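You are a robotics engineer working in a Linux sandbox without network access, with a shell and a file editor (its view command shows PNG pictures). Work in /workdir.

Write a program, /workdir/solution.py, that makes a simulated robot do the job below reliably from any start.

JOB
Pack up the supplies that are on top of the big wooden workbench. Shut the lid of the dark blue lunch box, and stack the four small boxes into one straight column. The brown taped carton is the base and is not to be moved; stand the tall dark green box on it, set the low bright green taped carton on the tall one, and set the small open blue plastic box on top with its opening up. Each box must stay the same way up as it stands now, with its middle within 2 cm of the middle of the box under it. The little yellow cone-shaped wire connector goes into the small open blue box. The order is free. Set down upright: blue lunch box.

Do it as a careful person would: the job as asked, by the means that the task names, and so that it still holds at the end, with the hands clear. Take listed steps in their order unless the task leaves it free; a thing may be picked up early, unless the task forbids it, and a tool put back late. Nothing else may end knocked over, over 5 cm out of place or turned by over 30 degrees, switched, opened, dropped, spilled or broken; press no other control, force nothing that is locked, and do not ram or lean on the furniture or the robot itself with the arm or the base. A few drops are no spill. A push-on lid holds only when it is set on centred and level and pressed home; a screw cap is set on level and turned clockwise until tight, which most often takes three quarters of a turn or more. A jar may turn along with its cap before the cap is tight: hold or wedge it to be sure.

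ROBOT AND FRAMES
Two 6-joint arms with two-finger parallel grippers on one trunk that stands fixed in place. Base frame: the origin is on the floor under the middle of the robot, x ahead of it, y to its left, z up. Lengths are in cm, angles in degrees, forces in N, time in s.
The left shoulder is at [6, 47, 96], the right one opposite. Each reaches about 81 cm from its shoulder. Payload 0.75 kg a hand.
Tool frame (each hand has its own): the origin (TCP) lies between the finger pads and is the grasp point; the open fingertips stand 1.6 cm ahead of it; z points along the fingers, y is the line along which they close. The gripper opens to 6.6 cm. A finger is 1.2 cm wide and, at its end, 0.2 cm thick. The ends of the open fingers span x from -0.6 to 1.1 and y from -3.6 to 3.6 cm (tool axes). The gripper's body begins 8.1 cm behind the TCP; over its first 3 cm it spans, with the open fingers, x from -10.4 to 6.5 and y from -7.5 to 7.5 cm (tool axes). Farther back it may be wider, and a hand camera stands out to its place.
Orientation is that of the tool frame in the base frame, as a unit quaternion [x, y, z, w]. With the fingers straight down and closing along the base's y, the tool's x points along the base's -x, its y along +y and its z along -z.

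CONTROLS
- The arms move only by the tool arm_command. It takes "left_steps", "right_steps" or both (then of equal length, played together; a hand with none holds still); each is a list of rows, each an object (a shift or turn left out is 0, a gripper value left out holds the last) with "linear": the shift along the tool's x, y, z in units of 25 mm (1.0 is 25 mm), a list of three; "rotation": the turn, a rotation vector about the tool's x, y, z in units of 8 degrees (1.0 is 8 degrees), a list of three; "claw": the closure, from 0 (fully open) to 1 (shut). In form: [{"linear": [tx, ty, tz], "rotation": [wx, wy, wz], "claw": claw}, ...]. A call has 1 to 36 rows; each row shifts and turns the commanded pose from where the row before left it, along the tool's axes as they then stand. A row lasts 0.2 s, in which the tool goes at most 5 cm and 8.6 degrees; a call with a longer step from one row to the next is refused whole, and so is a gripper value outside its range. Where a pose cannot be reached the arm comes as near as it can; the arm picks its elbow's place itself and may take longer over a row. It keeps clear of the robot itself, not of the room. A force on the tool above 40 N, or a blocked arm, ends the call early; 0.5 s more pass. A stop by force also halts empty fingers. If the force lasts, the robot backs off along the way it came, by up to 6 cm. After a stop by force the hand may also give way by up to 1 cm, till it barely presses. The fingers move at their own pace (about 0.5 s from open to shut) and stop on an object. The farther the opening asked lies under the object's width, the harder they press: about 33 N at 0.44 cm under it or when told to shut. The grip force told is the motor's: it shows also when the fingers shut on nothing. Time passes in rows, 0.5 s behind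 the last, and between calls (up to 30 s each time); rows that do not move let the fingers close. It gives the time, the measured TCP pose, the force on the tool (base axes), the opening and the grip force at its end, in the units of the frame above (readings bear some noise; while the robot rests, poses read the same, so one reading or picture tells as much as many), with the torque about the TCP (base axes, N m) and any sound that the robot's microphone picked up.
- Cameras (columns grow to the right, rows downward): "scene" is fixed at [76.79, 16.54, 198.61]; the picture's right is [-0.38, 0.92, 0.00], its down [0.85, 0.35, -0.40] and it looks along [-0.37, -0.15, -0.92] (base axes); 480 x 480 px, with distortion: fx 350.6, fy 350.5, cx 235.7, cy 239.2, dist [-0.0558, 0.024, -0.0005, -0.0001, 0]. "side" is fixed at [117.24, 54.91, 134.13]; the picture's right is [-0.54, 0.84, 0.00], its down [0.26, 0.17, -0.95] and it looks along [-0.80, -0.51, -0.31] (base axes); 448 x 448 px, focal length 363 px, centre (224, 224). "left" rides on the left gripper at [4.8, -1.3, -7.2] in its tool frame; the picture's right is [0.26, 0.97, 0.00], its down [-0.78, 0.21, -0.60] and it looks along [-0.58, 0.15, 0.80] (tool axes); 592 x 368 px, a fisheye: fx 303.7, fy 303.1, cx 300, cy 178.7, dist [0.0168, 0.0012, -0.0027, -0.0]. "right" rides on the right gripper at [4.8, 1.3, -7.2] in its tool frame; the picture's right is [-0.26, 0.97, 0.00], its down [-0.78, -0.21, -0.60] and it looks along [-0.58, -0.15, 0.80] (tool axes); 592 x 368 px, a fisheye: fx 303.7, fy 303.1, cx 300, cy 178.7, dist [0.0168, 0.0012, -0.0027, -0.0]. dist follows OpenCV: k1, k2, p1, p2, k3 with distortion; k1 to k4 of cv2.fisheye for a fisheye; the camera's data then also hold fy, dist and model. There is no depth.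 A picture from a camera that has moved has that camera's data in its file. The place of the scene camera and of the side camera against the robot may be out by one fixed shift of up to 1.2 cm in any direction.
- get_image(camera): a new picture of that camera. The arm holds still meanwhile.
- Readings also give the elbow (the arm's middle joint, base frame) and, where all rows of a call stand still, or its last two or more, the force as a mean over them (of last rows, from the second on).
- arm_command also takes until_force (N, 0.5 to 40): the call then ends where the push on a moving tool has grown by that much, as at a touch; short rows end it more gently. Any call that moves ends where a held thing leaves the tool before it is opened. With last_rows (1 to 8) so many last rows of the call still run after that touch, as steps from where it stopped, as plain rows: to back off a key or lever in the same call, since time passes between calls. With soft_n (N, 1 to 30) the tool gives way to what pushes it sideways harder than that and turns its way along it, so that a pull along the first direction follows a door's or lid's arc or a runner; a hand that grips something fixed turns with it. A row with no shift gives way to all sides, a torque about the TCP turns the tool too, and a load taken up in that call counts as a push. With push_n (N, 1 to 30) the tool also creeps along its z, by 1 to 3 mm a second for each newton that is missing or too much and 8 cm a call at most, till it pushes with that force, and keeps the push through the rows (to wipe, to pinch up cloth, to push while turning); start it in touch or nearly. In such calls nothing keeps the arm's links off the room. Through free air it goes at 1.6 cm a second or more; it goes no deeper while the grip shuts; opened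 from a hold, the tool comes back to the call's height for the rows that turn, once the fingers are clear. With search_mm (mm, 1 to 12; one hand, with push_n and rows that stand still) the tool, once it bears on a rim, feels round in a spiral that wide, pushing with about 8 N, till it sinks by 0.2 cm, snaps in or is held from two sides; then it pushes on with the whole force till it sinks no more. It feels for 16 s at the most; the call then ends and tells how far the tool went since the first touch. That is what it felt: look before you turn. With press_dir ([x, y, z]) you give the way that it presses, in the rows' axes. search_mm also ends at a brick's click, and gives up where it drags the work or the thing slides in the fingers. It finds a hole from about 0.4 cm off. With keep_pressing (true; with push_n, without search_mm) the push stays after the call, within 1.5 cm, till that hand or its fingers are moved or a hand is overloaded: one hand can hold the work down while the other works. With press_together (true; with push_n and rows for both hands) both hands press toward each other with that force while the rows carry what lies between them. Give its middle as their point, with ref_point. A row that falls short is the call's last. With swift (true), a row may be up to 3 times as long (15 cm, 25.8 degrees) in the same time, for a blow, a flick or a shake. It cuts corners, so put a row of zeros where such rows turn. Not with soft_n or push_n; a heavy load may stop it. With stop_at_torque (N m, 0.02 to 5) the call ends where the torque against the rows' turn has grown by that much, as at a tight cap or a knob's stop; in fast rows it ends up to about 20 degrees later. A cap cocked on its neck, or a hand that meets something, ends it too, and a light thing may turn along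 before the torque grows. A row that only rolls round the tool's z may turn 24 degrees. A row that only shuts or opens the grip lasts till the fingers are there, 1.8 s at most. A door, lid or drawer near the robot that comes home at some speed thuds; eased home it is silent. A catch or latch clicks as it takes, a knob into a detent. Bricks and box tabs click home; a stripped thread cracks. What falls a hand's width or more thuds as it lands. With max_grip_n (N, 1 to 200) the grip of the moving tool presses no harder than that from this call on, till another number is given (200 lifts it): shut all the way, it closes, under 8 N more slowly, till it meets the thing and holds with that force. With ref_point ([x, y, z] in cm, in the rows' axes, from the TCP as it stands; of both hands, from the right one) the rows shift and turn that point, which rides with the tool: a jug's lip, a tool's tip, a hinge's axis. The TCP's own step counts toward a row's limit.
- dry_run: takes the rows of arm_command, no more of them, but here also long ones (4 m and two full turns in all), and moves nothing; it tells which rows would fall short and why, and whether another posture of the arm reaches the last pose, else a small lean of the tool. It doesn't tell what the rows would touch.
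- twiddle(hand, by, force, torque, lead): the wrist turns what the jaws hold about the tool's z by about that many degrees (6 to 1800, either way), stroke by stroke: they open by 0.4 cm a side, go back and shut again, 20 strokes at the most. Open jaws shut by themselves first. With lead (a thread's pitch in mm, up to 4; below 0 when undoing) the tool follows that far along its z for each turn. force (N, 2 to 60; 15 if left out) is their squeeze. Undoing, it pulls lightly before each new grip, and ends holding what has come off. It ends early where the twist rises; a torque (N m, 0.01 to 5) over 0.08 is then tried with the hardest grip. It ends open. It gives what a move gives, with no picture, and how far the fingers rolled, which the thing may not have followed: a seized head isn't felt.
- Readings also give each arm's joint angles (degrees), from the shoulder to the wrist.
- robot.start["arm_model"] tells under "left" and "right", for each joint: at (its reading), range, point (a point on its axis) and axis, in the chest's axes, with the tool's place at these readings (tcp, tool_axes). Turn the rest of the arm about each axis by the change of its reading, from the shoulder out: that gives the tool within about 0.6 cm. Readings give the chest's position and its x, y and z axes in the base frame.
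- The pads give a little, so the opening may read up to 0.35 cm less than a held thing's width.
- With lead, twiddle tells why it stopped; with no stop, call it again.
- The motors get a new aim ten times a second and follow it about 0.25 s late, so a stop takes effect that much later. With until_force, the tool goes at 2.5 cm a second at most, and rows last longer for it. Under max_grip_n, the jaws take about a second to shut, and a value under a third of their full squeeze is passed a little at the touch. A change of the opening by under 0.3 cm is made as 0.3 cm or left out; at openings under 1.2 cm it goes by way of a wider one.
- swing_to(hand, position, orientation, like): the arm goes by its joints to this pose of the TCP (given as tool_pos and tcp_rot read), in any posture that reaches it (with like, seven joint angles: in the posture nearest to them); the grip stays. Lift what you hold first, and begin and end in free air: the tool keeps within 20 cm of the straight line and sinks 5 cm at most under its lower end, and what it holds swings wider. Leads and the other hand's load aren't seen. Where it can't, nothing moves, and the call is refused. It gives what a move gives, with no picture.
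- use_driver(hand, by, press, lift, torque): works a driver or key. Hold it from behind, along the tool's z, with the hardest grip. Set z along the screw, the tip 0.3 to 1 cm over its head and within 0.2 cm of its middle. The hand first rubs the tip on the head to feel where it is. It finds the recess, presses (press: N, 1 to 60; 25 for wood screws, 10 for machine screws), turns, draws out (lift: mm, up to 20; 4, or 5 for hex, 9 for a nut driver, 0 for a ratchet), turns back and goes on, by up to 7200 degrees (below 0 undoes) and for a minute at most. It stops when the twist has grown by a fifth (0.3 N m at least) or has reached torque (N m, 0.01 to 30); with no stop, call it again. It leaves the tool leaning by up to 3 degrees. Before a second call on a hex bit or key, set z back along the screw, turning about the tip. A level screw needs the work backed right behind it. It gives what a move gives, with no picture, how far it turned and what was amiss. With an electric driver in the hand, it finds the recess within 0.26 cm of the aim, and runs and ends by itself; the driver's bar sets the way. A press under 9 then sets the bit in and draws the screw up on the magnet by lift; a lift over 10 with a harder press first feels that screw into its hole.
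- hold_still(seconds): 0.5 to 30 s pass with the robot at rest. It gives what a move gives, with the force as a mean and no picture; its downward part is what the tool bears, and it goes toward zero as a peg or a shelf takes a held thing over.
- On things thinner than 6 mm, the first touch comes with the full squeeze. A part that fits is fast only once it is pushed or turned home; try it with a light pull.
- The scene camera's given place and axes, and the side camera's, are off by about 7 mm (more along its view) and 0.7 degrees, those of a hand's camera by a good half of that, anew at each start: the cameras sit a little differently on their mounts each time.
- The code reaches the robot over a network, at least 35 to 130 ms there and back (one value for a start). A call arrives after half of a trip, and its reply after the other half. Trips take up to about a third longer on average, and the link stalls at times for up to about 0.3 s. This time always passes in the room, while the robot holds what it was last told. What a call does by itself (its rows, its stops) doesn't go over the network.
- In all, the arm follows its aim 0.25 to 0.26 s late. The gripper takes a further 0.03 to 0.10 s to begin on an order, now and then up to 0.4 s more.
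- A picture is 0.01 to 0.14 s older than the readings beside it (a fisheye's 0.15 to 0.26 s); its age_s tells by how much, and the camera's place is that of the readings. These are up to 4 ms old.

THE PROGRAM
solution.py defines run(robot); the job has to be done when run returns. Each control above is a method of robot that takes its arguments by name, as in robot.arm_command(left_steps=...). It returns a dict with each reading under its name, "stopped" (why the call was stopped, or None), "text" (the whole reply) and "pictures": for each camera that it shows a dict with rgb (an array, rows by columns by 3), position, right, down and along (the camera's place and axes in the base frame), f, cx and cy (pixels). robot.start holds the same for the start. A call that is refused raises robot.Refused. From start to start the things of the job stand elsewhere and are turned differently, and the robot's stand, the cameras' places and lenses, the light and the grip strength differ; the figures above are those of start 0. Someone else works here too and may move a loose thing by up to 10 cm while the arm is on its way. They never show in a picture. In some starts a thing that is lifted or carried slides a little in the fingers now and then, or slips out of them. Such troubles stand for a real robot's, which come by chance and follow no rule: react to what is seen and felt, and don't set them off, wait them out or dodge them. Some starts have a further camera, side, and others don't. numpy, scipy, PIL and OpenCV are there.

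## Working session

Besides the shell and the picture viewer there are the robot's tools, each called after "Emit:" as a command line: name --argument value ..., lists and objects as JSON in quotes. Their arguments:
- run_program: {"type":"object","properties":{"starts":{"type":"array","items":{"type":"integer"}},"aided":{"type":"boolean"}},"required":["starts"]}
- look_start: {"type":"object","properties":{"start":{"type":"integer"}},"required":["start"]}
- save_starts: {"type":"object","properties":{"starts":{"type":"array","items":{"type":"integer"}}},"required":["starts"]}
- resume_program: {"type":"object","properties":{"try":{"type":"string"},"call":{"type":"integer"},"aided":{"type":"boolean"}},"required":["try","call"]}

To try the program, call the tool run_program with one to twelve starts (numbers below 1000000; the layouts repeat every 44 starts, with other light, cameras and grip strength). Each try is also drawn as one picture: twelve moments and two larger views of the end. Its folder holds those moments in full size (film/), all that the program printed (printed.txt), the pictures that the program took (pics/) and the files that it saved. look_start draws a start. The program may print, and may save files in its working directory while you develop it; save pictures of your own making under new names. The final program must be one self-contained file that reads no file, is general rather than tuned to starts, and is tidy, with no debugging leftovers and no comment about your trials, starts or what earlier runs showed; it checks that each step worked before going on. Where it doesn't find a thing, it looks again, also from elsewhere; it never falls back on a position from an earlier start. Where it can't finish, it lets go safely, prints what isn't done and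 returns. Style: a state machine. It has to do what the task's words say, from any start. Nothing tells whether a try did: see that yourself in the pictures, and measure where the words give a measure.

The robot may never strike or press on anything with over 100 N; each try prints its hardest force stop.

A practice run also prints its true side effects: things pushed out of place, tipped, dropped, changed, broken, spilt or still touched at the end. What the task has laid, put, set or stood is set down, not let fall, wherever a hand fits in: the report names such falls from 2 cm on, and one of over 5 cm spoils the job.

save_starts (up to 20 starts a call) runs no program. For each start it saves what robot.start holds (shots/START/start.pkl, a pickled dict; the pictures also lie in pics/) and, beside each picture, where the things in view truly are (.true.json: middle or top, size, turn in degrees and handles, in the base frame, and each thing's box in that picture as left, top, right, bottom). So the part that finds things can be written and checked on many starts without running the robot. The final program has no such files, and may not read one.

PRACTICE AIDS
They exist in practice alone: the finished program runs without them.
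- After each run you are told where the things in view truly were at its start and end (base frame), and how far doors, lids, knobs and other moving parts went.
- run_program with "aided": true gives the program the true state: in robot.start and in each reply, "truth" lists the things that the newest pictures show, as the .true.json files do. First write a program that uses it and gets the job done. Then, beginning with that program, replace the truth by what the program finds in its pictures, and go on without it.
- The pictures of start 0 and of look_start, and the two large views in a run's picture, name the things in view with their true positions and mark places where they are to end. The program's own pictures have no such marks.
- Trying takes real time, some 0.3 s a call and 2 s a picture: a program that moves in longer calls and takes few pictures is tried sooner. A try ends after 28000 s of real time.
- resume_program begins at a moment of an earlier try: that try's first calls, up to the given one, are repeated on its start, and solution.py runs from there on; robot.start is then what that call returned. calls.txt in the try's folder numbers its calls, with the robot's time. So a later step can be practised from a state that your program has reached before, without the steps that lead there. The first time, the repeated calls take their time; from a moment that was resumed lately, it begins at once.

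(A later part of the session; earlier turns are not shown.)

```bash
cd /workdir/dev; cat parts/30_view.py parts/40_arm.py
```

```text
# ------------------------------------------------------------------------------------ seeing

WOOD_TINT = np.array([0.12, -0.25])


def camera_pose(picture):
    axes = Rotation.from_matrix(np.transpose([picture[key] for key in ("right", "down", "along")]))
    return pose_of(picture["position"], axes.as_matrix())


class View:
    """One picture, with its camera and how well each pixel matches each paint."""

    def __init__(self, picture, camera=None):
        self.camera, self.pose = camera, camera_pose(picture)
        self.focal = np.array([picture["f"], picture.get("fy", picture["f"])])
        self.centre = np.array([picture["cx"], picture["cy"]])
        self.fisheye = picture.get("model") == "fisheye"
        self.distortion = np.array(picture.get("dist", np.zeros(5)), float)
        self.rgb = np.asarray(picture["rgb"], np.float32)
        self.opponent = cv2.GaussianBlur(self.rgb, (0, 0), 0.6) @ np.float32(
            [[0.33, 2.0, 0.0], [0.34, -2.0, 1.3], [0.33, 0.0, -1.3]])
        self.matches = self.match_paints()
        self.open = np.ones(self.rgb.shape[:2], np.float32)

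    def match_paints(self):
        """Colours are taken as log ratios, with the bare wood in the picture as the reference."""
        logs = np.log(cv2.GaussianBlur(self.rgb, (0, 0), 1.0 if self.fisheye else 0.6) + 4)
        red, blue, light = logs[..., 0] - logs[..., 1], logs[..., 2] - logs[..., 1], logs[..., 1]
        tint, level = WOOD_TINT, 5.0
        for reach in (0.09, 0.05, 0.04):
            wood = (np.abs(red - tint[0]) < reach) & (np.abs(blue - tint[1]) < reach + 0.02)
            wood &= light > 4.6
            if wood.mean() > 0.03:
                tint, level = np.median([red[wood], blue[wood]], axis=1), np.median(light[wood])
        red, blue, light = red + WOOD_TINT[0] - tint[0], blue + WOOD_TINT[1] - tint[1], light - level
        grey = ramp(np.hypot(red - 0.03, blue + 0.04), 0.15, 0.09)
        match = np.zeros((len(Paint),) + red.shape, np.float32)
        match[Paint.BLUE] = (ramp(red, -0.08, -0.2) * ramp(blue, -0.02, 0.1)
                             * ramp(red + 0.8 * blue, 0.04, -0.04))
        match[Paint.NAVY] = (ramp(blue, 0.08, 0.2) * ramp(red, 0.0, -0.05)
                             * ramp(red + 0.8 * blue, -0.04, 0.04))
        match[Paint.GREEN] = ramp(red, 0.0, -0.14) * ramp(blue, -0.1, -0.18)
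        match[Paint.DARK] = (ramp(light, -0.15, -0.45) * ramp(red, 0.03, -0.06) * ramp(red, -0.3, -0.2)
                             * ramp(blue, 0.12, 0.04) * ramp(blue, -0.26, -0.18))
        match[Paint.YELLOW] = ramp(blue, -0.48, -0.62) * ramp(red, 0.32, 0.24) * ramp(red, -0.05, 0.03)
        match[Paint.BROWN] = (ramp(red, 0.12, 0.18) * ramp(red, 0.36, 0.3)
                              * ramp(blue, -0.2, -0.28) * ramp(blue, -0.56, -0.46))
        match[Paint.TAPE] = np.maximum(
            ramp(blue - red * 0.5, -0.42, -0.52) * ramp(red, 0.02, 0.1) * ramp(red, 0.32, 0.26),
            0.5 * ramp(light, 0.15, 0.3))
        match[Paint.GREEN_SIDE] = np.maximum(match[Paint.GREEN], 0.7 * grey)
        match[Paint.BROWN_SIDE] = np.maximum(match[Paint.BROWN], 0.7 * grey)
        match[Paint.DARK_SIDE] = np.maximum(
            match[Paint.DARK], 0.55 * ramp(light, -0.3, -0.55) * ramp(blue, 0.12, 0.04))
        match[Paint.FINGER] = ramp(self.opponent[..., 0], 95, 70)
        return match

    def pixels(self, points):
        """Where points given in the camera's frame show."""
        k = self.distortion
        if self.fisheye:
            radius = norm(points[..., :2])[..., None] + 1e-9
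            angle = np.arctan2(radius, points[..., 2:])
            square = angle * angle
            bent = angle * (1 + square * (k[0] + square * (k[1] + square * (k[2] + square * k[3]))))
            flat = points[..., :2] * np.where(angle < 1.6, bent, angle) / radius
        else:
            flat = points[..., :2] / np.maximum(points[..., 2:], 1e-3)
            square = (flat * flat).sum(-1, keepdims=True)
            skew = k[[3, 2]] * square + 2 * flat * (flat @ k[[3, 2]])[..., None]
            flat = flat * (1 + square * (k[0] + square * (k[1] + square * k[4]))) + skew
        return flat * self.focal + self.centre

    @staticmethod
    def sample(image, pixels):
        """The image's values at rows of pixels; zero outside it."""
        pixels = np.clip(pixels, -9, 9999).astype(np.float32)
        return cv2.remap(image, pixels[..., 0], pixels[..., 1], cv2.INTER_LINEAR)

    def cover(self, shape, relative, chosen):
        """Per pose of the shape in the camera's frame: the area of its patches that matches
        their paint, and the area of them that shows at all (both in pixels)."""
        points = carry(relative, shape.points[chosen])
        normals = shape.normals[chosen] @ np.swapaxes(relative[..., :3, :3], -1, -2)
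        facing = np.maximum(-(normals * points).sum(-1), 0) / norm(points) ** 3
        pixels = self.pixels(points)
        areas = facing * shape.areas[chosen] * self.focal.prod() * self.sample(self.open, pixels)
        matching = np.zeros(len(relative))
        for paint in np.unique(shape.paints[chosen]):
            mine = shape.paints[chosen] == paint
            matching += (self.sample(self.matches[paint], pixels[:, mine]) * areas[:, mine]).sum(-1)
        return matching, areas.sum(-1)


def hidden_behind(eye, points, blocks, balls):
    """Which points are hidden from the eye by blocks (pose, size) or balls (x, y, z, radius)."""
    hidden = np.zeros(len(points), bool)
    for pose, size in blocks:
        origin = carry(inverse(pose), eye[None])
        rays = carry(inverse(pose), points) - origin + 1e-9
        ends = (np.multiply.outer([-0.5, 0.5], size)[:, None] - origin) / rays
        enter, leave = ends.min(0).max(-1), ends.max(0).min(-1)
        hidden |= (enter < leave) & (leave > 0) & (enter < 0.995)
    if len(balls):
        rays, middles = points - eye, balls[:, :3] - eye
        nearest = np.clip(rays @ middles.T / norm(rays)[:, None] ** 2, 0, 1)
        hidden |= (norm(nearest[..., None] * rays[:, None] - middles) < balls[:, 3]).any(-1)
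    return hidden


class Fit:
    """The pose of a shape that best explains a view.

    Both the shape and the camera may be off from where they are thought to be. `doubt` holds the
    standard deviations of the shape's shift and turn; `camera_doubt` is the square root of the
    covariance of the camera's shift and turn about `pivot`.
    """

    def __init__(self, view, shape, guess, doubt, camera_doubt=np.zeros((6, 0)), pivot=np.zeros(3),
                 blocks=(), balls=()):
        self.view, self.shape, self.guess, self.pivot = view, shape, guess, pivot
        self.camera_guess, self.blocks, self.balls = view.pose, blocks, balls
        self.doubt = block_diag(np.diag(doubt)[:, np.array(doubt) > 0], camera_doubt)
        self.state = np.zeros(self.doubt.shape[1])
        self.covariance = np.eye(len(self.state))
        self.area = self.fill = self.shown = self.outline = 0.0

    def poses(self, states):
        """The shape's and the camera's poses for states counted in standard deviations."""
        values = states @ self.doubt.T
        return (twist(values[..., :6], self.guess[:3, 3]) @ self.guess,
                twist(values[..., 6:], self.pivot) @ self.camera_guess)

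    def relative(self, states):
        pose, camera = self.poses(states)
        return inverse(camera) @ pose

    @property
    def pose(self):
        return self.poses(self.state)[0]

    @property
    def camera(self):
        return self.poses(self.state)[1]

    def unhidden(self, points):
        pose, camera = self.poses(self.state)
        return ~hidden_behind(camera[:3, 3], carry(pose, points), self.blocks, self.balls)

    def patches_in_sight(self, most):
        eye = inverse(self.relative(self.state))[:3, 3]
        rays = eye - self.shape.points
        facing = (rays * self.shape.normals).sum(-1) > -0.15 * norm(rays)
        chosen = np.flatnonzero(facing & self.unhidden(self.shape.points))
        return np.sort(RANDOM.permutation(chosen)[:most])

    def search(self, rounds=12, tries=300):
        """Random search for the pose whose patches cover the most matching colour."""
        spread = np.eye(len(self.state)) * 1.3
        for step in range(rounds):
            chosen = self.patches_in_sight(400 if step < rounds - 3 else 1000)
            if len(chosen) < 10:
                break
            states = self.state + RANDOM.normal(size=(tries * (1 if step else 4), len(spread))) @ spread
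            matching, area = self.view.cover(self.shape, self.relative(states), chosen)
            score = (2 * matching - area) / (area.max() + 1) - 0.002 * (states ** 2).sum(-1)
            best = states[np.argsort(score)[-tries // 10:]]
            offsets = best - self.state
            spread = np.linalg.cholesky(0.7 * offsets.T @ offsets / len(best) * (0.6 if step else 0.4)
                                        + 0.35 * spread.T @ spread).T
            self.state = best[-tries // 20:].mean(0)
        return self.judge()

    def judge(self):
        """fill: how much of what shows has the right colour; shown: how much of the shape shows."""
        relative = self.relative(self.state)
        points = carry(relative, self.shape.points)
        facing = np.maximum(-(self.shape.normals @ relative[:3, :3].T * points).sum(-1), 0)
        whole = (facing / norm(points) ** 3 * self.shape.areas).sum() * self.view.focal.prod()
        chosen = self.patches_in_sight(None)
        self.area = self.fill = self.shown = 0.0
        if len(chosen):
            matching, area = self.view.cover(self.shape, relative[None], chosen)
            self.area, self.fill, self.shown = area[0], matching[0] / (area[0] + 1), area[0] / (whole + 1)
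        return self

    def edge_samples(self):
        """Points on the edges in sight, their directions, a point on the painted side of each,
        the paint, and whether it is a crease between two faces in sight."""
        eye = inverse(self.relative(self.state))[:3, 3]
        rows = []
        for index, edge in enumerate(self.shape.edges):
            middle, along = edge.middle, edge.half / norm(edge.half)
            ray = (eye - middle) / norm(eye - middle)
            seen = [ray @ face for face in edge.faces]
            crease = len(seen) == 2 and min(seen) > 0.04
            if max(seen) < 0.04 or (crease and edge.radius):
                continue
            if crease:
                middle = middle + edge.crease_shift
            elif edge.radius:
                aside = np.cross(along, ray) / norm(np.cross(along, ray))
                middle = middle + edge.radius * (edge.inward - aside * np.sign(aside @ edge.inward))
            count = int(np.clip(norm(edge.half) * self.view.focal[0] / norm(eye - middle) / 1.5, 3, 30))
            for point in middle + np.outer(cells(1.85, 1.85 / count), edge.half):
                rows.append((point, along, edge.inward, edge.paint, crease, index))
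        if not rows:
            return None
        columns = [np.array(column) for column in zip(*rows)]
        pixels = self.view.pixels(carry(self.relative(self.state), columns[0]))
        keep = self.unhidden(columns[0]) & (self.view.sample(self.view.open, pixels[None])[0] > 0.99)
        return [column[keep] for column in columns] if keep.sum() > 8 else None

    def find_edges(self, samples, reach):
        """Across each sample: the outward normal, where the picture's edge lies, and its weight."""
        points, along, inside, paints, creases = samples[:5]
        view, relative = self.view, self.relative(self.state)
        here, ahead, within = (view.pixels(carry(relative, points + step * 0.05))
                               for step in (0, along, inside))
        tangent = (ahead - here) / (norm(ahead - here)[:, None] + 1e-9)
        normal = tangent[:, ::-1] * [1, -1]
        normal *= np.where(((within - here) * normal).sum(-1) > 0, -1, 1)[:, None]
        offsets = np.arange(-reach, reach + 0.1, 0.5)
        line = here[:, None] + offsets[:, None] * normal[:, None]
        normals, tangents = normal[:, None], tangent[:, None]
        step = sum(view.sample(view.opponent, line + normals + side * tangents)
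                   - view.sample(view.opponent, line - normals + side * tangents)
                   for side in (-1.5, 0, 1.5)) / 3
        strength = norm(step)
        painted = np.zeros_like(strength)
        for paint in np.unique(paints):
            mine = paints == paint
            inner, outer = (view.sample(view.matches[paint], (line + side * normals)[mine])
                            for side in (-2, 2.5))
            painted[mine] = np.where(creases[mine, None], (inner + outer) / 3, inner * (1 - 0.6 * outer))
        clear = np.minimum(*(view.sample(view.open, line + side * normals) for side in (-2, 2))) > 0.99
        peak = (strength >= np.roll(strength, 1, 1)) & (strength >= np.roll(strength, -1, 1))
        worth = strength / (strength + 12) * ramp(strength, 3, 7) * (0.1 + painted) * peak * clear
        worth[:, [0, -1]] = 0
        best = np.clip((worth * np.exp(-(offsets / reach) ** 2)).argmax(1), 1, len(offsets) - 2)
        before, top, after = (strength[np.arange(len(best)), best + i] for i in (-1, 0, 1))
        fine = np.clip(0.25 * (after - before) / (2 * top - before - after + 1e-6), -0.5, 0.5)
        found = here + (offsets[best] + fine)[:, None] * normal
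        return normal, found, worth[np.arange(len(best)), best]

    def polish(self, reaches=(8, 6, 4, 3, 2, 2)):
        """Gauss-Newton steps that lay the shape's edges on the picture's."""
        size = len(self.state)
        for reach in reaches:
            samples = self.edge_samples()
            if samples is None:
                self.outline = 0.0
                break
            normal, found, worth = self.find_edges(samples, reach)
            for _ in range(3):
                states = self.state + np.r_[np.zeros((1, size)), 0.01 * np.eye(size)]
                misses = ((self.view.pixels(carry(self.relative(states), samples[0])) - found)
                          * normal).sum(-1)
                slopes, miss = (misses[1:] - misses[0]) / 0.01, misses[0]
                weights = worth / (1 + (miss / (0.3 * reach)) ** 2) ** 2
                self.covariance = np.linalg.inv((slopes * weights) @ slopes.T + np.eye(size))
                self.state = self.state - self.covariance @ (slopes @ (weights * miss) + self.state)
            outer = ~samples[4]
            self.outline = ((np.abs(miss) < 1.2) & (worth > 0.12))[outer].sum() / max(outer.sum(), 1)
            self.marks = found, worth, miss, samples
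        return self.judge()

    def solve(self):
        """The best of a few searches."""
        fits = []
        for reach in (8, 14, 11, 18):
            fit = copy.copy(self).search()
            fits.append(fit.polish((reach, reach, 8, 6, 4, 3, 2, 2)))
            if fit.outline > 0.85 and fit.fill > 0.6:
< truncated lines 276-277 >
...ll))


# -------------------------------------------------------------------------------------- arms

UPPER_ARM, FOREARM, HAND, ELBOW_BEND = 30.594, 30.0, 20.0, 11.31
JOINT_LIMITS = np.array([[-130, -90, 26, -168, -100, -168], [130, 66, 166, 168, 122, 168]])
COMPLIANCE = np.array([0.19, 0.19, 0.15, 0.35, 0.35, 0.35])  # degrees per N m
WIDE_OPEN, RELEASE_OPENING = 6.6, 2.6
FINGERTIP = np.array([0.3, 0, 1.6])
REST = {"linear": [0, 0, 0]}


def links(joints):
    """The elbow, the wrist and the tool's pose, counted from the shoulder."""
    q = np.moveaxis(joints, -1, 0)
    swing = turn(2, q[0])
    elbow = (swing @ turn(1, q[1] + ELBOW_BEND))[..., 2] * UPPER_ARM
    forearm = swing @ turn(1, q[1] + q[2])
    wrist = elbow + forearm[..., 2] * FOREARM
    axes = forearm @ turn(2, q[3]) @ turn(1, q[4]) @ turn(2, q[5])
    return elbow, wrist, pose_of(wrist + axes[..., 2] * HAND, axes)


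def joints_for(tool):
    """The inverse of links, with the forearm rolled by under 90 degrees; NaN out of reach."""
    wrist = tool[..., :3, 3] - tool[..., :3, 2] * HAND
    span = np.where(norm(wrist) < UPPER_ARM + FOREARM, np.maximum(norm(wrist), 1), np.nan)
    slope = np.degrees(np.arctan2(norm(wrist[..., :2]), wrist[..., 2]))
    upper, lower = (np.degrees(np.arccos(np.clip((a * a + span * span - b * b) / (2 * a * span), -1, 1)))
                    for a, b in ((UPPER_ARM, FOREARM), (FOREARM, UPPER_ARM)))
    rest = np.swapaxes(turn(2, heading(wrist)) @ turn(1, slope + lower), -1, -2) @ tool[..., :3, :3]
    way = np.where(rest[..., 0, 2] < 0, -1, 1)[..., None]
    return np.stack([heading(wrist), slope - upper - ELBOW_BEND, upper + lower + ELBOW_BEND,
                     heading(way * rest[..., :, 2]), way[..., 0] * lean(rest),
                     heading(way * rest[..., 2, :] * [-1, 1, 1])], -1)


def flipped(joints):
    """The other posture of the wrist for the same pose."""
    return wrap(joints * [1, 1, 1, 1, -1, 1] + [0, 0, 0, 180, 0, 180])


def allowed(joints):
    return ((joints > JOINT_LIMITS[0]) & (joints < JOINT_LIMITS[1])).all(-1)


def jacobian(joints):
    """The tool's shift and turn for a degree of each joint."""
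    tools = links(joints + np.r_[np.zeros((1, 6)), 0.01 * np.eye(6)])[2]
    return np.transpose([between(tools[0], tool) for tool in tools[1:]]) / 0.01


def joints_near(joints, tool, stiffness):
    """Joints near the given ones that put the TCP at the tool's place, turned nearly like it."""
    weights = np.array([30, 30, 30, 1, 1, 1])
    moved = joints.copy()
    for _ in range(3):
        slopes = np.r_[jacobian(moved) * weights[:, None], stiffness * np.eye(6)]
        misses = np.r_[between(links(moved)[2], tool) * weights, stiffness * (joints - moved)]
        moved = moved + np.clip(np.linalg.lstsq(slopes, misses, rcond=None)[0], -10, 10)
    return moved


def hand_balls(opening):
    """The hand's outline in the tool frame, as balls (x, y, z, radius); the fingers come first."""
    fingers = [(0.3 - 0.07 * min(depth, 3) + across * (0.5 + 0.29 * depth),
                side * (opening / 2 + 0.16 + 0.41 * depth), 1.6 - depth, 0)
               for depth in (0, 1.5, 3, 4.5, 6, 7.5) for across in (-1, 1) for side in (-1, 1)]
    rail = [(0, y, -10, 2.6) for y in np.linspace(-5.5, 5.5, 5)]
    cameras = [(4.7, y, -8.2, 1.8) for y in (-1.5, 1.5)] + [(-9, 0, -12, 3.5)]
    return np.array(fingers + rail + cameras + [(4, 0, -11, 2.6), (-1, 0, -14, 3.5), (0, 0, -19, 4.5)])


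def carry_balls(pose, balls):
    middles = carry(pose, balls[:, :3])
    return np.concatenate([middles, np.broadcast_to(balls[:, 3:], middles.shape[:-1] + (1,))], -1)


class Arm:
    """One arm: where its hand truly is, and how to make its soft joints go where they should.

    The true pose is that of the joints as read plus `error` (six joint offsets and a shift),
    which is learnt from the hand's camera.
    """

    ERROR_AT_START = np.diag([0.6, 0.6, 0.8, 2.5, 2.0, 2.5, 2.0, 2.0, 0.7]) ** 2
    ERROR_PER_MOVE = np.diag([0.2, 0.2, 0.3, 0.8, 0.8, 0.8, 0.3, 0.3, 0.3]) ** 2

    def __init__(self, robot, side):
        self.robot, self.side = robot, side
        self.outward = 1 if side == "left" else -1
        self.shoulder = np.array([6.0, 47.0 * self.outward, 96.0])
        self.signs = np.where([1, 0, 0, 1, 0, 1], -self.outward, 1)
        self.home = np.array([10.0 * self.outward, -25, 85, 0, 100, 0])
        self.error, self.error_doubt = np.zeros(9), self.ERROR_AT_START
        self.extra_lag, self.stretched = np.zeros((2, 6)), 57.0
        self.load = self.grip = None
        self.clicks = 0
        self.read(robot.start)
        self.aim = self.joints_at_look = self.joints
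        self.aim_known = False
        self.mount = inverse(self.pose) @ camera_pose(robot.start["pictures"][side])

    def read(self, reply):
        axes = Rotation.from_quat(reply[f"{self.side}_tcp_rot"]).as_matrix()
        self.joints = np.delete(reply[f"{self.side}_joint angles"], 2) * self.signs
        self.read_pose(pose_of(reply[f"{self.side}_tool_pos"], axes))
        self.opening = reply[f"{self.side}_gripper_width"]

    def read_pose(self, pose):
        self.joints = joints_near(self.joints, shifted(pose, -self.shoulder), 0.5)

    @property
    def origin(self):
        return self.shoulder + self.error[6:]

    @property
    def pose(self):
        return self.pose_at(self.joints)

    def pose_at(self, joints):
        return shifted(links(joints + self.error[:6])[2], self.origin)

    def joints_at(self, poses):
        return joints_for(shifted(poses, -self.origin)) - self.error[:6]

    def balls_at(self, joints, opening=None):
        """The hand and the forearm in the base frame."""
        elbow, wrist, tool = links(joints + self.error[:6])
        hand = carry_balls(tool, hand_balls(self.opening if opening is None else opening))
        forearm = elbow[..., None, :] + np.linspace(0, 0.85, 6)[:, None] * (wrist - elbow)[..., None, :]
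        forearm = np.concatenate([forearm, np.full(forearm.shape[:-1] + (1,), 4.0)], -1)
        return np.concatenate([hand, forearm], -2) + np.r_[self.origin, 0]

    def blocks(self):
        """Blocks around the whole arm, for the other one to keep clear of."""
        elbow, wrist, _ = links(self.joints)
        q = self.joints
        return [(pose_of(self.origin + elbow / 2, turn(2, q[0]) @ turn(1, q[1])), np.array([16, 9, 38])),
                (pose_of(self.origin + (elbow + wrist) / 2, turn(2, q[0]) @ turn(1, q[1] + q[2])),
                 np.array([9, 9, 38])),
                (self.pose @ pose_of((-2.5, 0, -15.5)), np.array([20, 16, 16])),
                (self.pose @ pose_of((0, 0, -3)), np.array([6, self.opening + 6, 9]))]

    def camera_doubt(self):
        """How far off the hand's pose may be (see Fit), after the way gone since the last look."""
        travel = np.abs(self.joints - self.joints_at_look).max()
        self.error_doubt = self.error_doubt + self.ERROR_PER_MOVE * np.clip(travel / 30, 0.2, 1.5)
        self.joints_at_look = self.joints
        return np.linalg.cholesky(self.error_slopes() @ self.error_doubt @ self.error_slopes().T)

    def error_slopes(self):
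        return np.c_[jacobian(self.joints + self.error[:6]), np.eye(6, 3)]

    def correct(self, pose, covariance):
        """Take in a better estimate of the hand's pose."""
        slopes = self.error_slopes()
        before = slopes @ self.error_doubt @ slopes.T
        gain = self.error_doubt @ slopes.T @ np.linalg.inv(before)
        for _ in range(3):
            self.error = self.error + gain @ between(self.pose, pose)
        self.error_doubt = self.error_doubt - 0.9 * gain @ (before - covariance) @ gain.T

    def lag(self, joints, ways):
        """How far weight and friction keep each joint from its aim after a move that way."""
        weight = self.load.weight if self.load else 0
        lever = np.sin(np.radians([joints[1] + ELBOW_BEND, joints[1] + joints[2]])) @ [1, 0.6]
        lever += weight * norm(links(joints)[2][:2, 3]) / 30
        sag = np.array([-0.05, 0.35 + 1.05 * lever, 0.33 + 0.4 * weight, 0, 0, 0])
        friction = np.array([0.24, 0.66 + 0.35 * abs(lever), 0.53, 0.35, 0.35, 0.3])
        rising, falling = self.extra_lag
        return sag + (rising + falling) / 2 + ways * ((rising - falling) / 2 - friction)

    def legs(self, path, rise):
        """Cut a path into legs.

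        Where the arm is stretched and the shoulder and the elbow turn against each other, their
        friction would read as a great force on the tool. There they take turns, the lifting one first.
        """
        moves = np.diff(path, axis=0)
        opposed = (moves[:, 1] * moves[:, 2] < 0) & (np.minimum(path[:-1], path[1:])[:, 2] < self.stretched)
        cuts = np.r_[0, np.flatnonzero(np.diff(opposed)) + 1, len(moves)]
        for first, last in zip(cuts[:-1], cuts[1:]):
            leg, move = path[first:last + 1], np.abs(path[last] - path[first])
            if not opposed[first]:
                yield leg
                continue
            count = int(max(min(move[1], 0.6 * move[2]) / rise, move.max() / 10)) + 1
            stops = resampled(leg, np.arange(len(leg)), np.linspace(0, len(leg) - 1, count + 1))
            for start, end in zip(stops[:-1], stops[1:]):
                top = np.where([0, 1, 1, 0, 0, 0], np.minimum(start, end), (start + end) / 2)
                yield from (np.array([start, top]), np.array([top, end]))

    def aims_along(self, leg, ways):
        """What to command so that the joints follow a leg, and the way each one goes last."""
        lag = np.where([0, 1, 1, 0, 0, 0], self.lag(leg[0], 0), leg[0] - self.aim)
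        aims = [self.aim]
        for before, after in zip(leg[:-1], leg[1:]):
            moving = np.abs(after - before) > 0.02
            ways = np.where(moving, np.sign(after - before), ways)
            lag = np.where(moving, self.lag(after, ways), lag)
            aims += [before - lag, after - lag] if len(aims) == 1 else [after - lag]
        return np.array(aims), ways

    @staticmethod
    def rows_along(aims, pace):
        """Rows of at most `pace` cm each that start and end gently."""
        tools = links(aims)[2]
        steps = np.max([norm(np.diff(tools[:, :3, 3], axis=0)) / pace,
                        norm(np.diff(aims, axis=0)) / min(1.5 * pace + 1, 5.5),
                        np.abs(np.diff(aims[:, 1:], axis=0).sum(-1)) / 6], axis=0)
        done = np.r_[0, np.cumsum(steps + 1e-6)]
        count = int(np.ceil(done[-1])) + 2
        speeds = np.minimum(1, 0.45 * np.minimum(np.arange(count, 0, -1), np.arange(count) + 1))
        marks = np.r_[0, np.cumsum(speeds)] * done[-1] / speeds.sum()
        tools = links(resampled(aims, done, marks))[2]
        moves = [between(np.eye(4), move) for move in inverse(tools[:-1]) @ tools[1:]]
        return [{"linear": (move[:3] / 2.5).tolist(), "rotation": (move[3:] / 8).tolist()}
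                for move in moves]

    def send(self, rows, **options):
        reply = self.robot.arm_command(**{f"{self.side}_steps": rows}, **options)
        self.read(reply)
        self.clicks += "click" in reply["text"]
        if reply["stopped"]:
            self.aim, self.aim_known = self.joints, False
        if self.load and not self.load.fills(self.opening):
            lost, self.load = self.load, None
            raise Trouble(f"the {lost.name} slipped out of the fingers")
        if reply["stopped"]:
            raise Stopped(f"the {self.side} arm was {reply['stopped']}")

    def follow(self, path, pace, touching=False):
        """Go along a path of joints, and learn from where they come to rest."""
        rows, ways = [], np.zeros(6)
        for leg in self.legs(path, 0.3 + 0.35 * pace):
            aims, ways = self.aims_along(leg, ways)
            rows, self.aim = rows + self.rows_along(aims, pace), aims[-1]
        rows.append(REST)
        try:
            for first in range(0, len(rows), 36):
                self.send(rows[first:first + 36])
        except Stopped:
            if self.joints[2] < 66:
                self.stretched = max(self.stretched, self.joints[2] + 6)
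            raise
        if not touching:
            self.extra_lag += 0.6 * np.clip(self.joints - path[-1], -0.8, 0.8) * [ways > 0, ways < 0]

    def line(self, goals):
        """The joints along the straight ways from pose to pose."""
        path = [self.joints]
        for goal in np.reshape(goals, (-1, 4, 4)):
            begin = self.pose_at(path[-1])
            move = between(begin, goal)
            count = int(max(norm(move[:3]), norm(move[3:]) / 3)) + 1
            for share in np.arange(1, count + 1) / count:
                pose = shifted(twist(move * share, begin[:3, 3]) @ begin, -self.origin)
                path.append(joints_near(path[-1] + self.error[:6], pose, 0.15) - self.error[:6])
        if not allowed(path[-1]):
            raise Trouble(f"the {self.side} arm cannot reach that far")

    def slide(self, goal, pace=1.0, within=0.3):
        """Go straight to a pose, and make up for what the joints fall short of it."""
        for _ in range(3):
            with contextlib.suppress(Stopped):
                self.follow(self.line(goal), pace)
            if norm(between(self.pose, goal)[:3]) < within:
                return
        if norm(between(self.pose, goal)[:3]) > within + 0.7:
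            raise Trouble(f"something holds up the {self.side} arm")

    def touch_down(self, goal, farthest=2.0):
        """Sink to a pose and on below it, until something holds the hand up."""
        for depth in np.arange(0.4, farthest + 0.3, 0.4):
            with contextlib.suppress(Stopped):
                self.follow(self.line(shifted(goal, -depth * Z)), 0.6, touching=True)
            if self.pose[2, 3] > goal[2, 3] - depth + 0.45:
                return
        raise Trouble(f"the {self.side} hand meets nothing under it")

    def press(self, force):
        """Bear down with about this force, by aiming the soft joints beyond where they are."""
        give = COMPLIANCE * np.degrees(-force / 100) * jacobian(self.joints)[2]
        aims = np.array([self.aim, self.joints + give - self.lag(self.joints, np.clip(4 * give, -1, 1))])
        self.aim = aims[-1]
        self.send(self.rows_along(aims, 0.5) + [REST] * 2)

    def set_opening(self, opening, **options):
        self.send([{"claw": float(np.clip(1 - opening / WIDE_OPEN, 0, 1))}, REST], **options)

    def swing(self, joints):
        """Go to these joints by the robot's own way, which also tells where the command stands."""
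        tool = shifted(links(joints)[2], self.shoulder)
        self.read(self.robot.swing_to(
            hand=self.side, position=tool[:3, 3].tolist(),
            orientation=Rotation.from_matrix(tool[:3, :3]).as_quat().tolist(),
            like=np.insert(joints * self.signs, 2, 0).tolist()))
        self.aim, self.aim_known, self.extra_lag = joints, True, np.zeros((2, 6))
```

```bash
cd /workdir/dev; cat parts/50_world.py parts/55_eyes.py
```

```text
# ------------------------------------------------------------------------------------ things

@dataclass(eq=False)
class Thing:
    name: str
    shape: Shape
    paints: list
    squeeze: float = 0.0
    weight: float = 0.0
    pose: np.ndarray = None

    @property
    def size(self):
        return self.shape.size

    @property
    def middle(self):
        return self.pose[:3, 3]

    def fills(self, opening):
        """Whether fingers that stop at this opening have the thing between them."""
        return self.size[1] - 0.9 < opening < max(self.size[1] + 0.45, 2.6)

    def corners(self, pose=None):
        return carry(self.pose if pose is None else pose, grid(*np.outer(self.size, [-0.5, 0.5])))

    def balls(self):
        """Points all over its surface, in its own frame."""
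        points = grid(*[np.linspace(-length, length, int(length / 2.4) + 2) / 2 for length in self.size])
        points = points[(np.abs(points) > self.size / 2 - 0.01).any(-1)]
        return np.c_[points, np.zeros(len(points))]


class World:
    """The arms, and the things of the job where they are believed to be."""

    def __init__(self, robot):
        self.arms = [Arm(robot, side) for side in ("left", "right")]
        self.base = Thing("brown carton", taped_carton((11, 7, 6), Paint.BROWN, Paint.BROWN_SIDE, 2.42, 2.75),
                          [Paint.BROWN, Paint.TAPE])
        self.tall_box = Thing("tall dark green box", plain_box((8.5, 6, 15), Paint.DARK, Paint.DARK_SIDE, 0.2),
                              [Paint.DARK], 25, 0.35)
        self.low_box = Thing("bright green carton",
                             taped_carton((9, 5, 4), Paint.GREEN, Paint.GREEN_SIDE, 2.45, 1.83), [Paint.GREEN], 20, 0.15)
        self.open_box = Thing("open blue box", plain_box((9.5, 5.7, 7), Paint.BLUE, Paint.BLUE, 0.25, 0.27),
                              [Paint.BLUE], 15, 0.05)
        self.connector = Thing("wire connector", winged_cone(), [Paint.YELLOW], 10)
        self.lunch_box = Thing("lunch box", lunch_box(105), [Paint.NAVY])
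        self.boxes = [self.base, self.tall_box, self.low_box, self.open_box]
        self.front = np.inf
        self.lid_angle = 105
        self.latched = self.stowed = False

    def other(self, arm):
        return self.arms[arm is self.arms[0]]

    def under(self, box):
        return self.boxes[self.boxes.index(box) - 1]

    def offset(self, box):
        """How far a box is from where it belongs on the one under it."""
        support = self.under(box)
        return box.middle - support.middle - Z * (support.size[2] + box.size[2]) / 2

    @property
    def column(self):
        """The boxes that stand well on one another, from the base up."""
        def stands_well(box):
            return box in self.standing() and box.pose is not None and norm(self.offset(box)) < 1.4

        return [self.base, *itertools.takewhile(stands_well, self.boxes[1:])]

    def set_lid(self, angle):
        self.lid_angle, self.lunch_box.shape = angle, lunch_box(angle)

    def standing(self):
        """The things that are neither in a hand nor put away."""
        things = [self.lunch_box] + self.boxes + [self.connector] * (not self.stowed)
        return [thing for thing in things if all(arm.load is not thing for arm in self.arms)]

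    def blocks(self, *without):
        things = [thing for thing in self.standing() if thing.pose is not None and thing not in without]
        blocks = [(thing.pose, thing.size) for thing in things]
        if self.lunch_box in things:
            blocks.append((self.lunch_box.pose @ lid_pose(self.lid_angle) @ pose_of(Z * LID_THICKNESS / 2),
                           np.r_[LUNCH_BOX_SIZE[:2] + [1, 0], LID_THICKNESS]))
        return blocks

    def obstacles(self, *without):
        """The blocks, and one more for whatever lies on the bench behind the things of the job."""
        return self.blocks(*without) + [(pose_of((CLUTTER_X + 20, 0, BENCH)), np.array([40, 200, 14]))]


def sound(fit):
    return fit.shown > 0.15 and fit.fill > 0.5 and fit.outline > 0.45 and fit.fill * fit.outline > 0.3


def quality(fit):
    return fit.fill * fit.outline


class Eyes:
    """Takes the pictures and keeps the world in step with them."""

    def __init__(self, robot, world):
        self.robot, self.world = robot, world
        self.calibrated = set()

    def picture(self, camera):
        return View(self.robot.get_image(camera=camera)["pictures"][camera], camera)

    def arm_balls(self, *arms):
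        """What arms hide: their balls, grown to close the gaps between them."""
        return np.concatenate([arm.balls_at(arm.joints) for arm in arms]) + [0, 0, 0, 1.0]

    def hand_view(self, arm):
        """A picture by the hand's camera, with the fingers masked."""
        view = self.picture(arm.side)
        if arm not in self.calibrated and arm.load is None:
            self.calibrate(arm, view)
        view.pose = arm.pose @ arm.mount
        corners = hand_balls(arm.opening)[:24, :3].reshape(6, 2, 2, 3)
        inner = corners * [1, 0, 1] + np.sign(corners) * Y * arm.opening / 2
        pixels = view.pixels(carry(inverse(arm.mount), np.concatenate([corners, inner], 1).reshape(-1, 3)))
        pixels = pixels.reshape(6, 4, 2, 2).astype(np.int32)
        for step, side in itertools.product(range(5), range(2)):
            cv2.fillConvexPoly(view.open, cv2.convexHull(np.vstack(pixels[step:step + 2, :, side])), 0)
        view.open = cv2.erode(view.open, np.ones((11, 11)))
        return view

    def calibrate(self, arm, view):
        """Find how the hand's camera sits on its mount from where it shows the fingertips."""
        view.pose = arm.mount
        for attempt in range(10):
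            fit = Fit(view, fingertips(arm.opening), np.eye(4), np.zeros(6),
                      np.diag([0.35, 0.35, 0.35, 0.3, 0.3, 0.3]), arm.mount[:3, 3])
            fit.state = RANDOM.normal(size=6) * min(attempt, 1)
            if fit.polish((14, 10, 6, 4, 3, 3)).outline > 0.9:
                arm.mount = fit.camera
                self.calibrated.add(arm)
                return

    @staticmethod
    def blobs(view, thing, count=3):
        """The places on the bench where a patch of the thing's colour and size shows best."""
        places = grid(*[np.arange(*ends, 0.5) for ends in WORK_AREA], [BENCH + thing.size[2] * 0.7])
        points = carry(inverse(view.pose), places)
        width = thing.size[:2].mean()
        blur = width * view.focal[0] / np.percentile(norm(points), 25) / 4
        match = view.matches[thing.paints].max(0) * view.open
        peaks = cv2.GaussianBlur(match, (0, 0), blur) - cv2.GaussianBlur(match, (0, 0), 2.5 * blur)
        scores = view.sample(peaks, view.pixels(points).reshape(-1, 4, 2)).ravel()
        while count and scores.max() > 0.08:
            best = places[scores.argmax()]
            yield np.r_[best[:2], BENCH + thing.size[2] / 2]
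            scores[norm(places - best) < 0.7 * width + 1] = 0
            count -= 1

    def find(self, view, thing, balls):
        """Search the whole bench for a thing; the fit, or None."""
        spread = 0.12 * thing.size[:2].mean() + 0.2
        for place in self.blobs(view, thing):
            fit = max((Fit(view, thing.shape, pose_of(place, turn(2, yaw)), [spread, spread, 0, 0, 0, 20],
                           blocks=self.world.blocks(thing), balls=balls).search(8, 120).polish((3, 2, 2))
                       for yaw in (0, 60, -60)), key=quality)
            if sound(fit) and fit.shown > 0.4:
                return fit
        return None

    def locate(self, view, thing, balls):
        """Look for a thing where it is believed to be, then elsewhere; whether it is accounted for."""
        if thing.pose is not None:
            fit = Fit(view, thing.shape, thing.pose, [0.7, 0.7, 0, 0, 0, 5],
                      blocks=self.world.blocks(thing), balls=balls).judge()
            if fit.shown < 0.5:
                return True
            if sound(fit.search(8, 120).polish((3, 2, 2))):
                if norm(fit.state) > 1.6:
                    thing.pose = fit.pose
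                return True
        fit = self.find(view, thing, balls)
        if fit:
            thing.pose = fit.pose
        return fit is not None

    def read_lid(self, view, balls):
        """Tell from the lunch box's outline how far its lid stands open."""
        box, scores = self.world.lunch_box, {}
        for angle in (0, 80, 105):
            fit = Fit(view, lunch_box(angle), box.pose, [1, 1, 0, 0, 0, 5], blocks=self.world.blocks(box), balls=balls)
            fit.search(8, 120).polish((3, 2, 2))
            scores[angle] = quality(fit) * fit.fill ** 2 * fit.area
        self.world.set_lid(max(scores, key=scores.get))

    def survey(self, view, things):
        """Bring the places of these things up to date; those that are missing."""
        world, balls = self.world, self.arm_balls(*self.world.arms)
        if world.lunch_box in things and world.lunch_box.pose is not None and not world.latched:
            self.read_lid(view, balls)
        things = sorted(things, key=lambda thing: 0 if thing.pose is None else -thing.middle[2])
        missing = [thing for thing in things
                   if thing not in world.column[:-1] and not self.locate(view, thing, balls)]
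        corners = [thing.corners() for thing in things if thing not in missing]
        world.front = min([world.front] + [points[:, 0].min() - 0.5 for points in corners])
        return missing

    def sight(self, arm, thing, view=None, doubt=(0.1, 0.1, 0, 0, 0, 1)):
        """Fit a thing in the hand camera's picture and learn from it where the hand truly is."""
        view = view or self.hand_view(arm)
        other, camera_doubt = self.world.other(arm), arm.camera_doubt()
        blocks = self.world.blocks(thing) + [(hand.pose @ hand.grip, hand.load.size)
                                             for hand in self.world.arms if hand.load]
        fit = Fit(view, thing.shape, thing.pose, doubt, camera_doubt, arm.pose[:3, 3], blocks,
                  self.arm_balls(other)).solve()
        if not sound(fit) or norm(fit.state) > 5.5:
            return False
        thing.pose, view.pose = fit.pose, fit.camera
        arm.correct(fit.camera @ inverse(arm.mount), camera_doubt @ fit.covariance[-6:, -6:] @ camera_doubt.T)
        return True

    def measure(self, view, box, guess, *doubts):
        """A box's pose by a hand's camera whose place is known, trying each doubt; or None."""
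        balls = self.arm_balls(*[arm for arm in self.world.arms if arm.side != view.camera])
        for doubt in doubts:
            fit = Fit(view, box.shape, guess, doubt, blocks=self.world.blocks(box), balls=balls).solve()
            if sound(fit):
                return fit.pose
        return None
```

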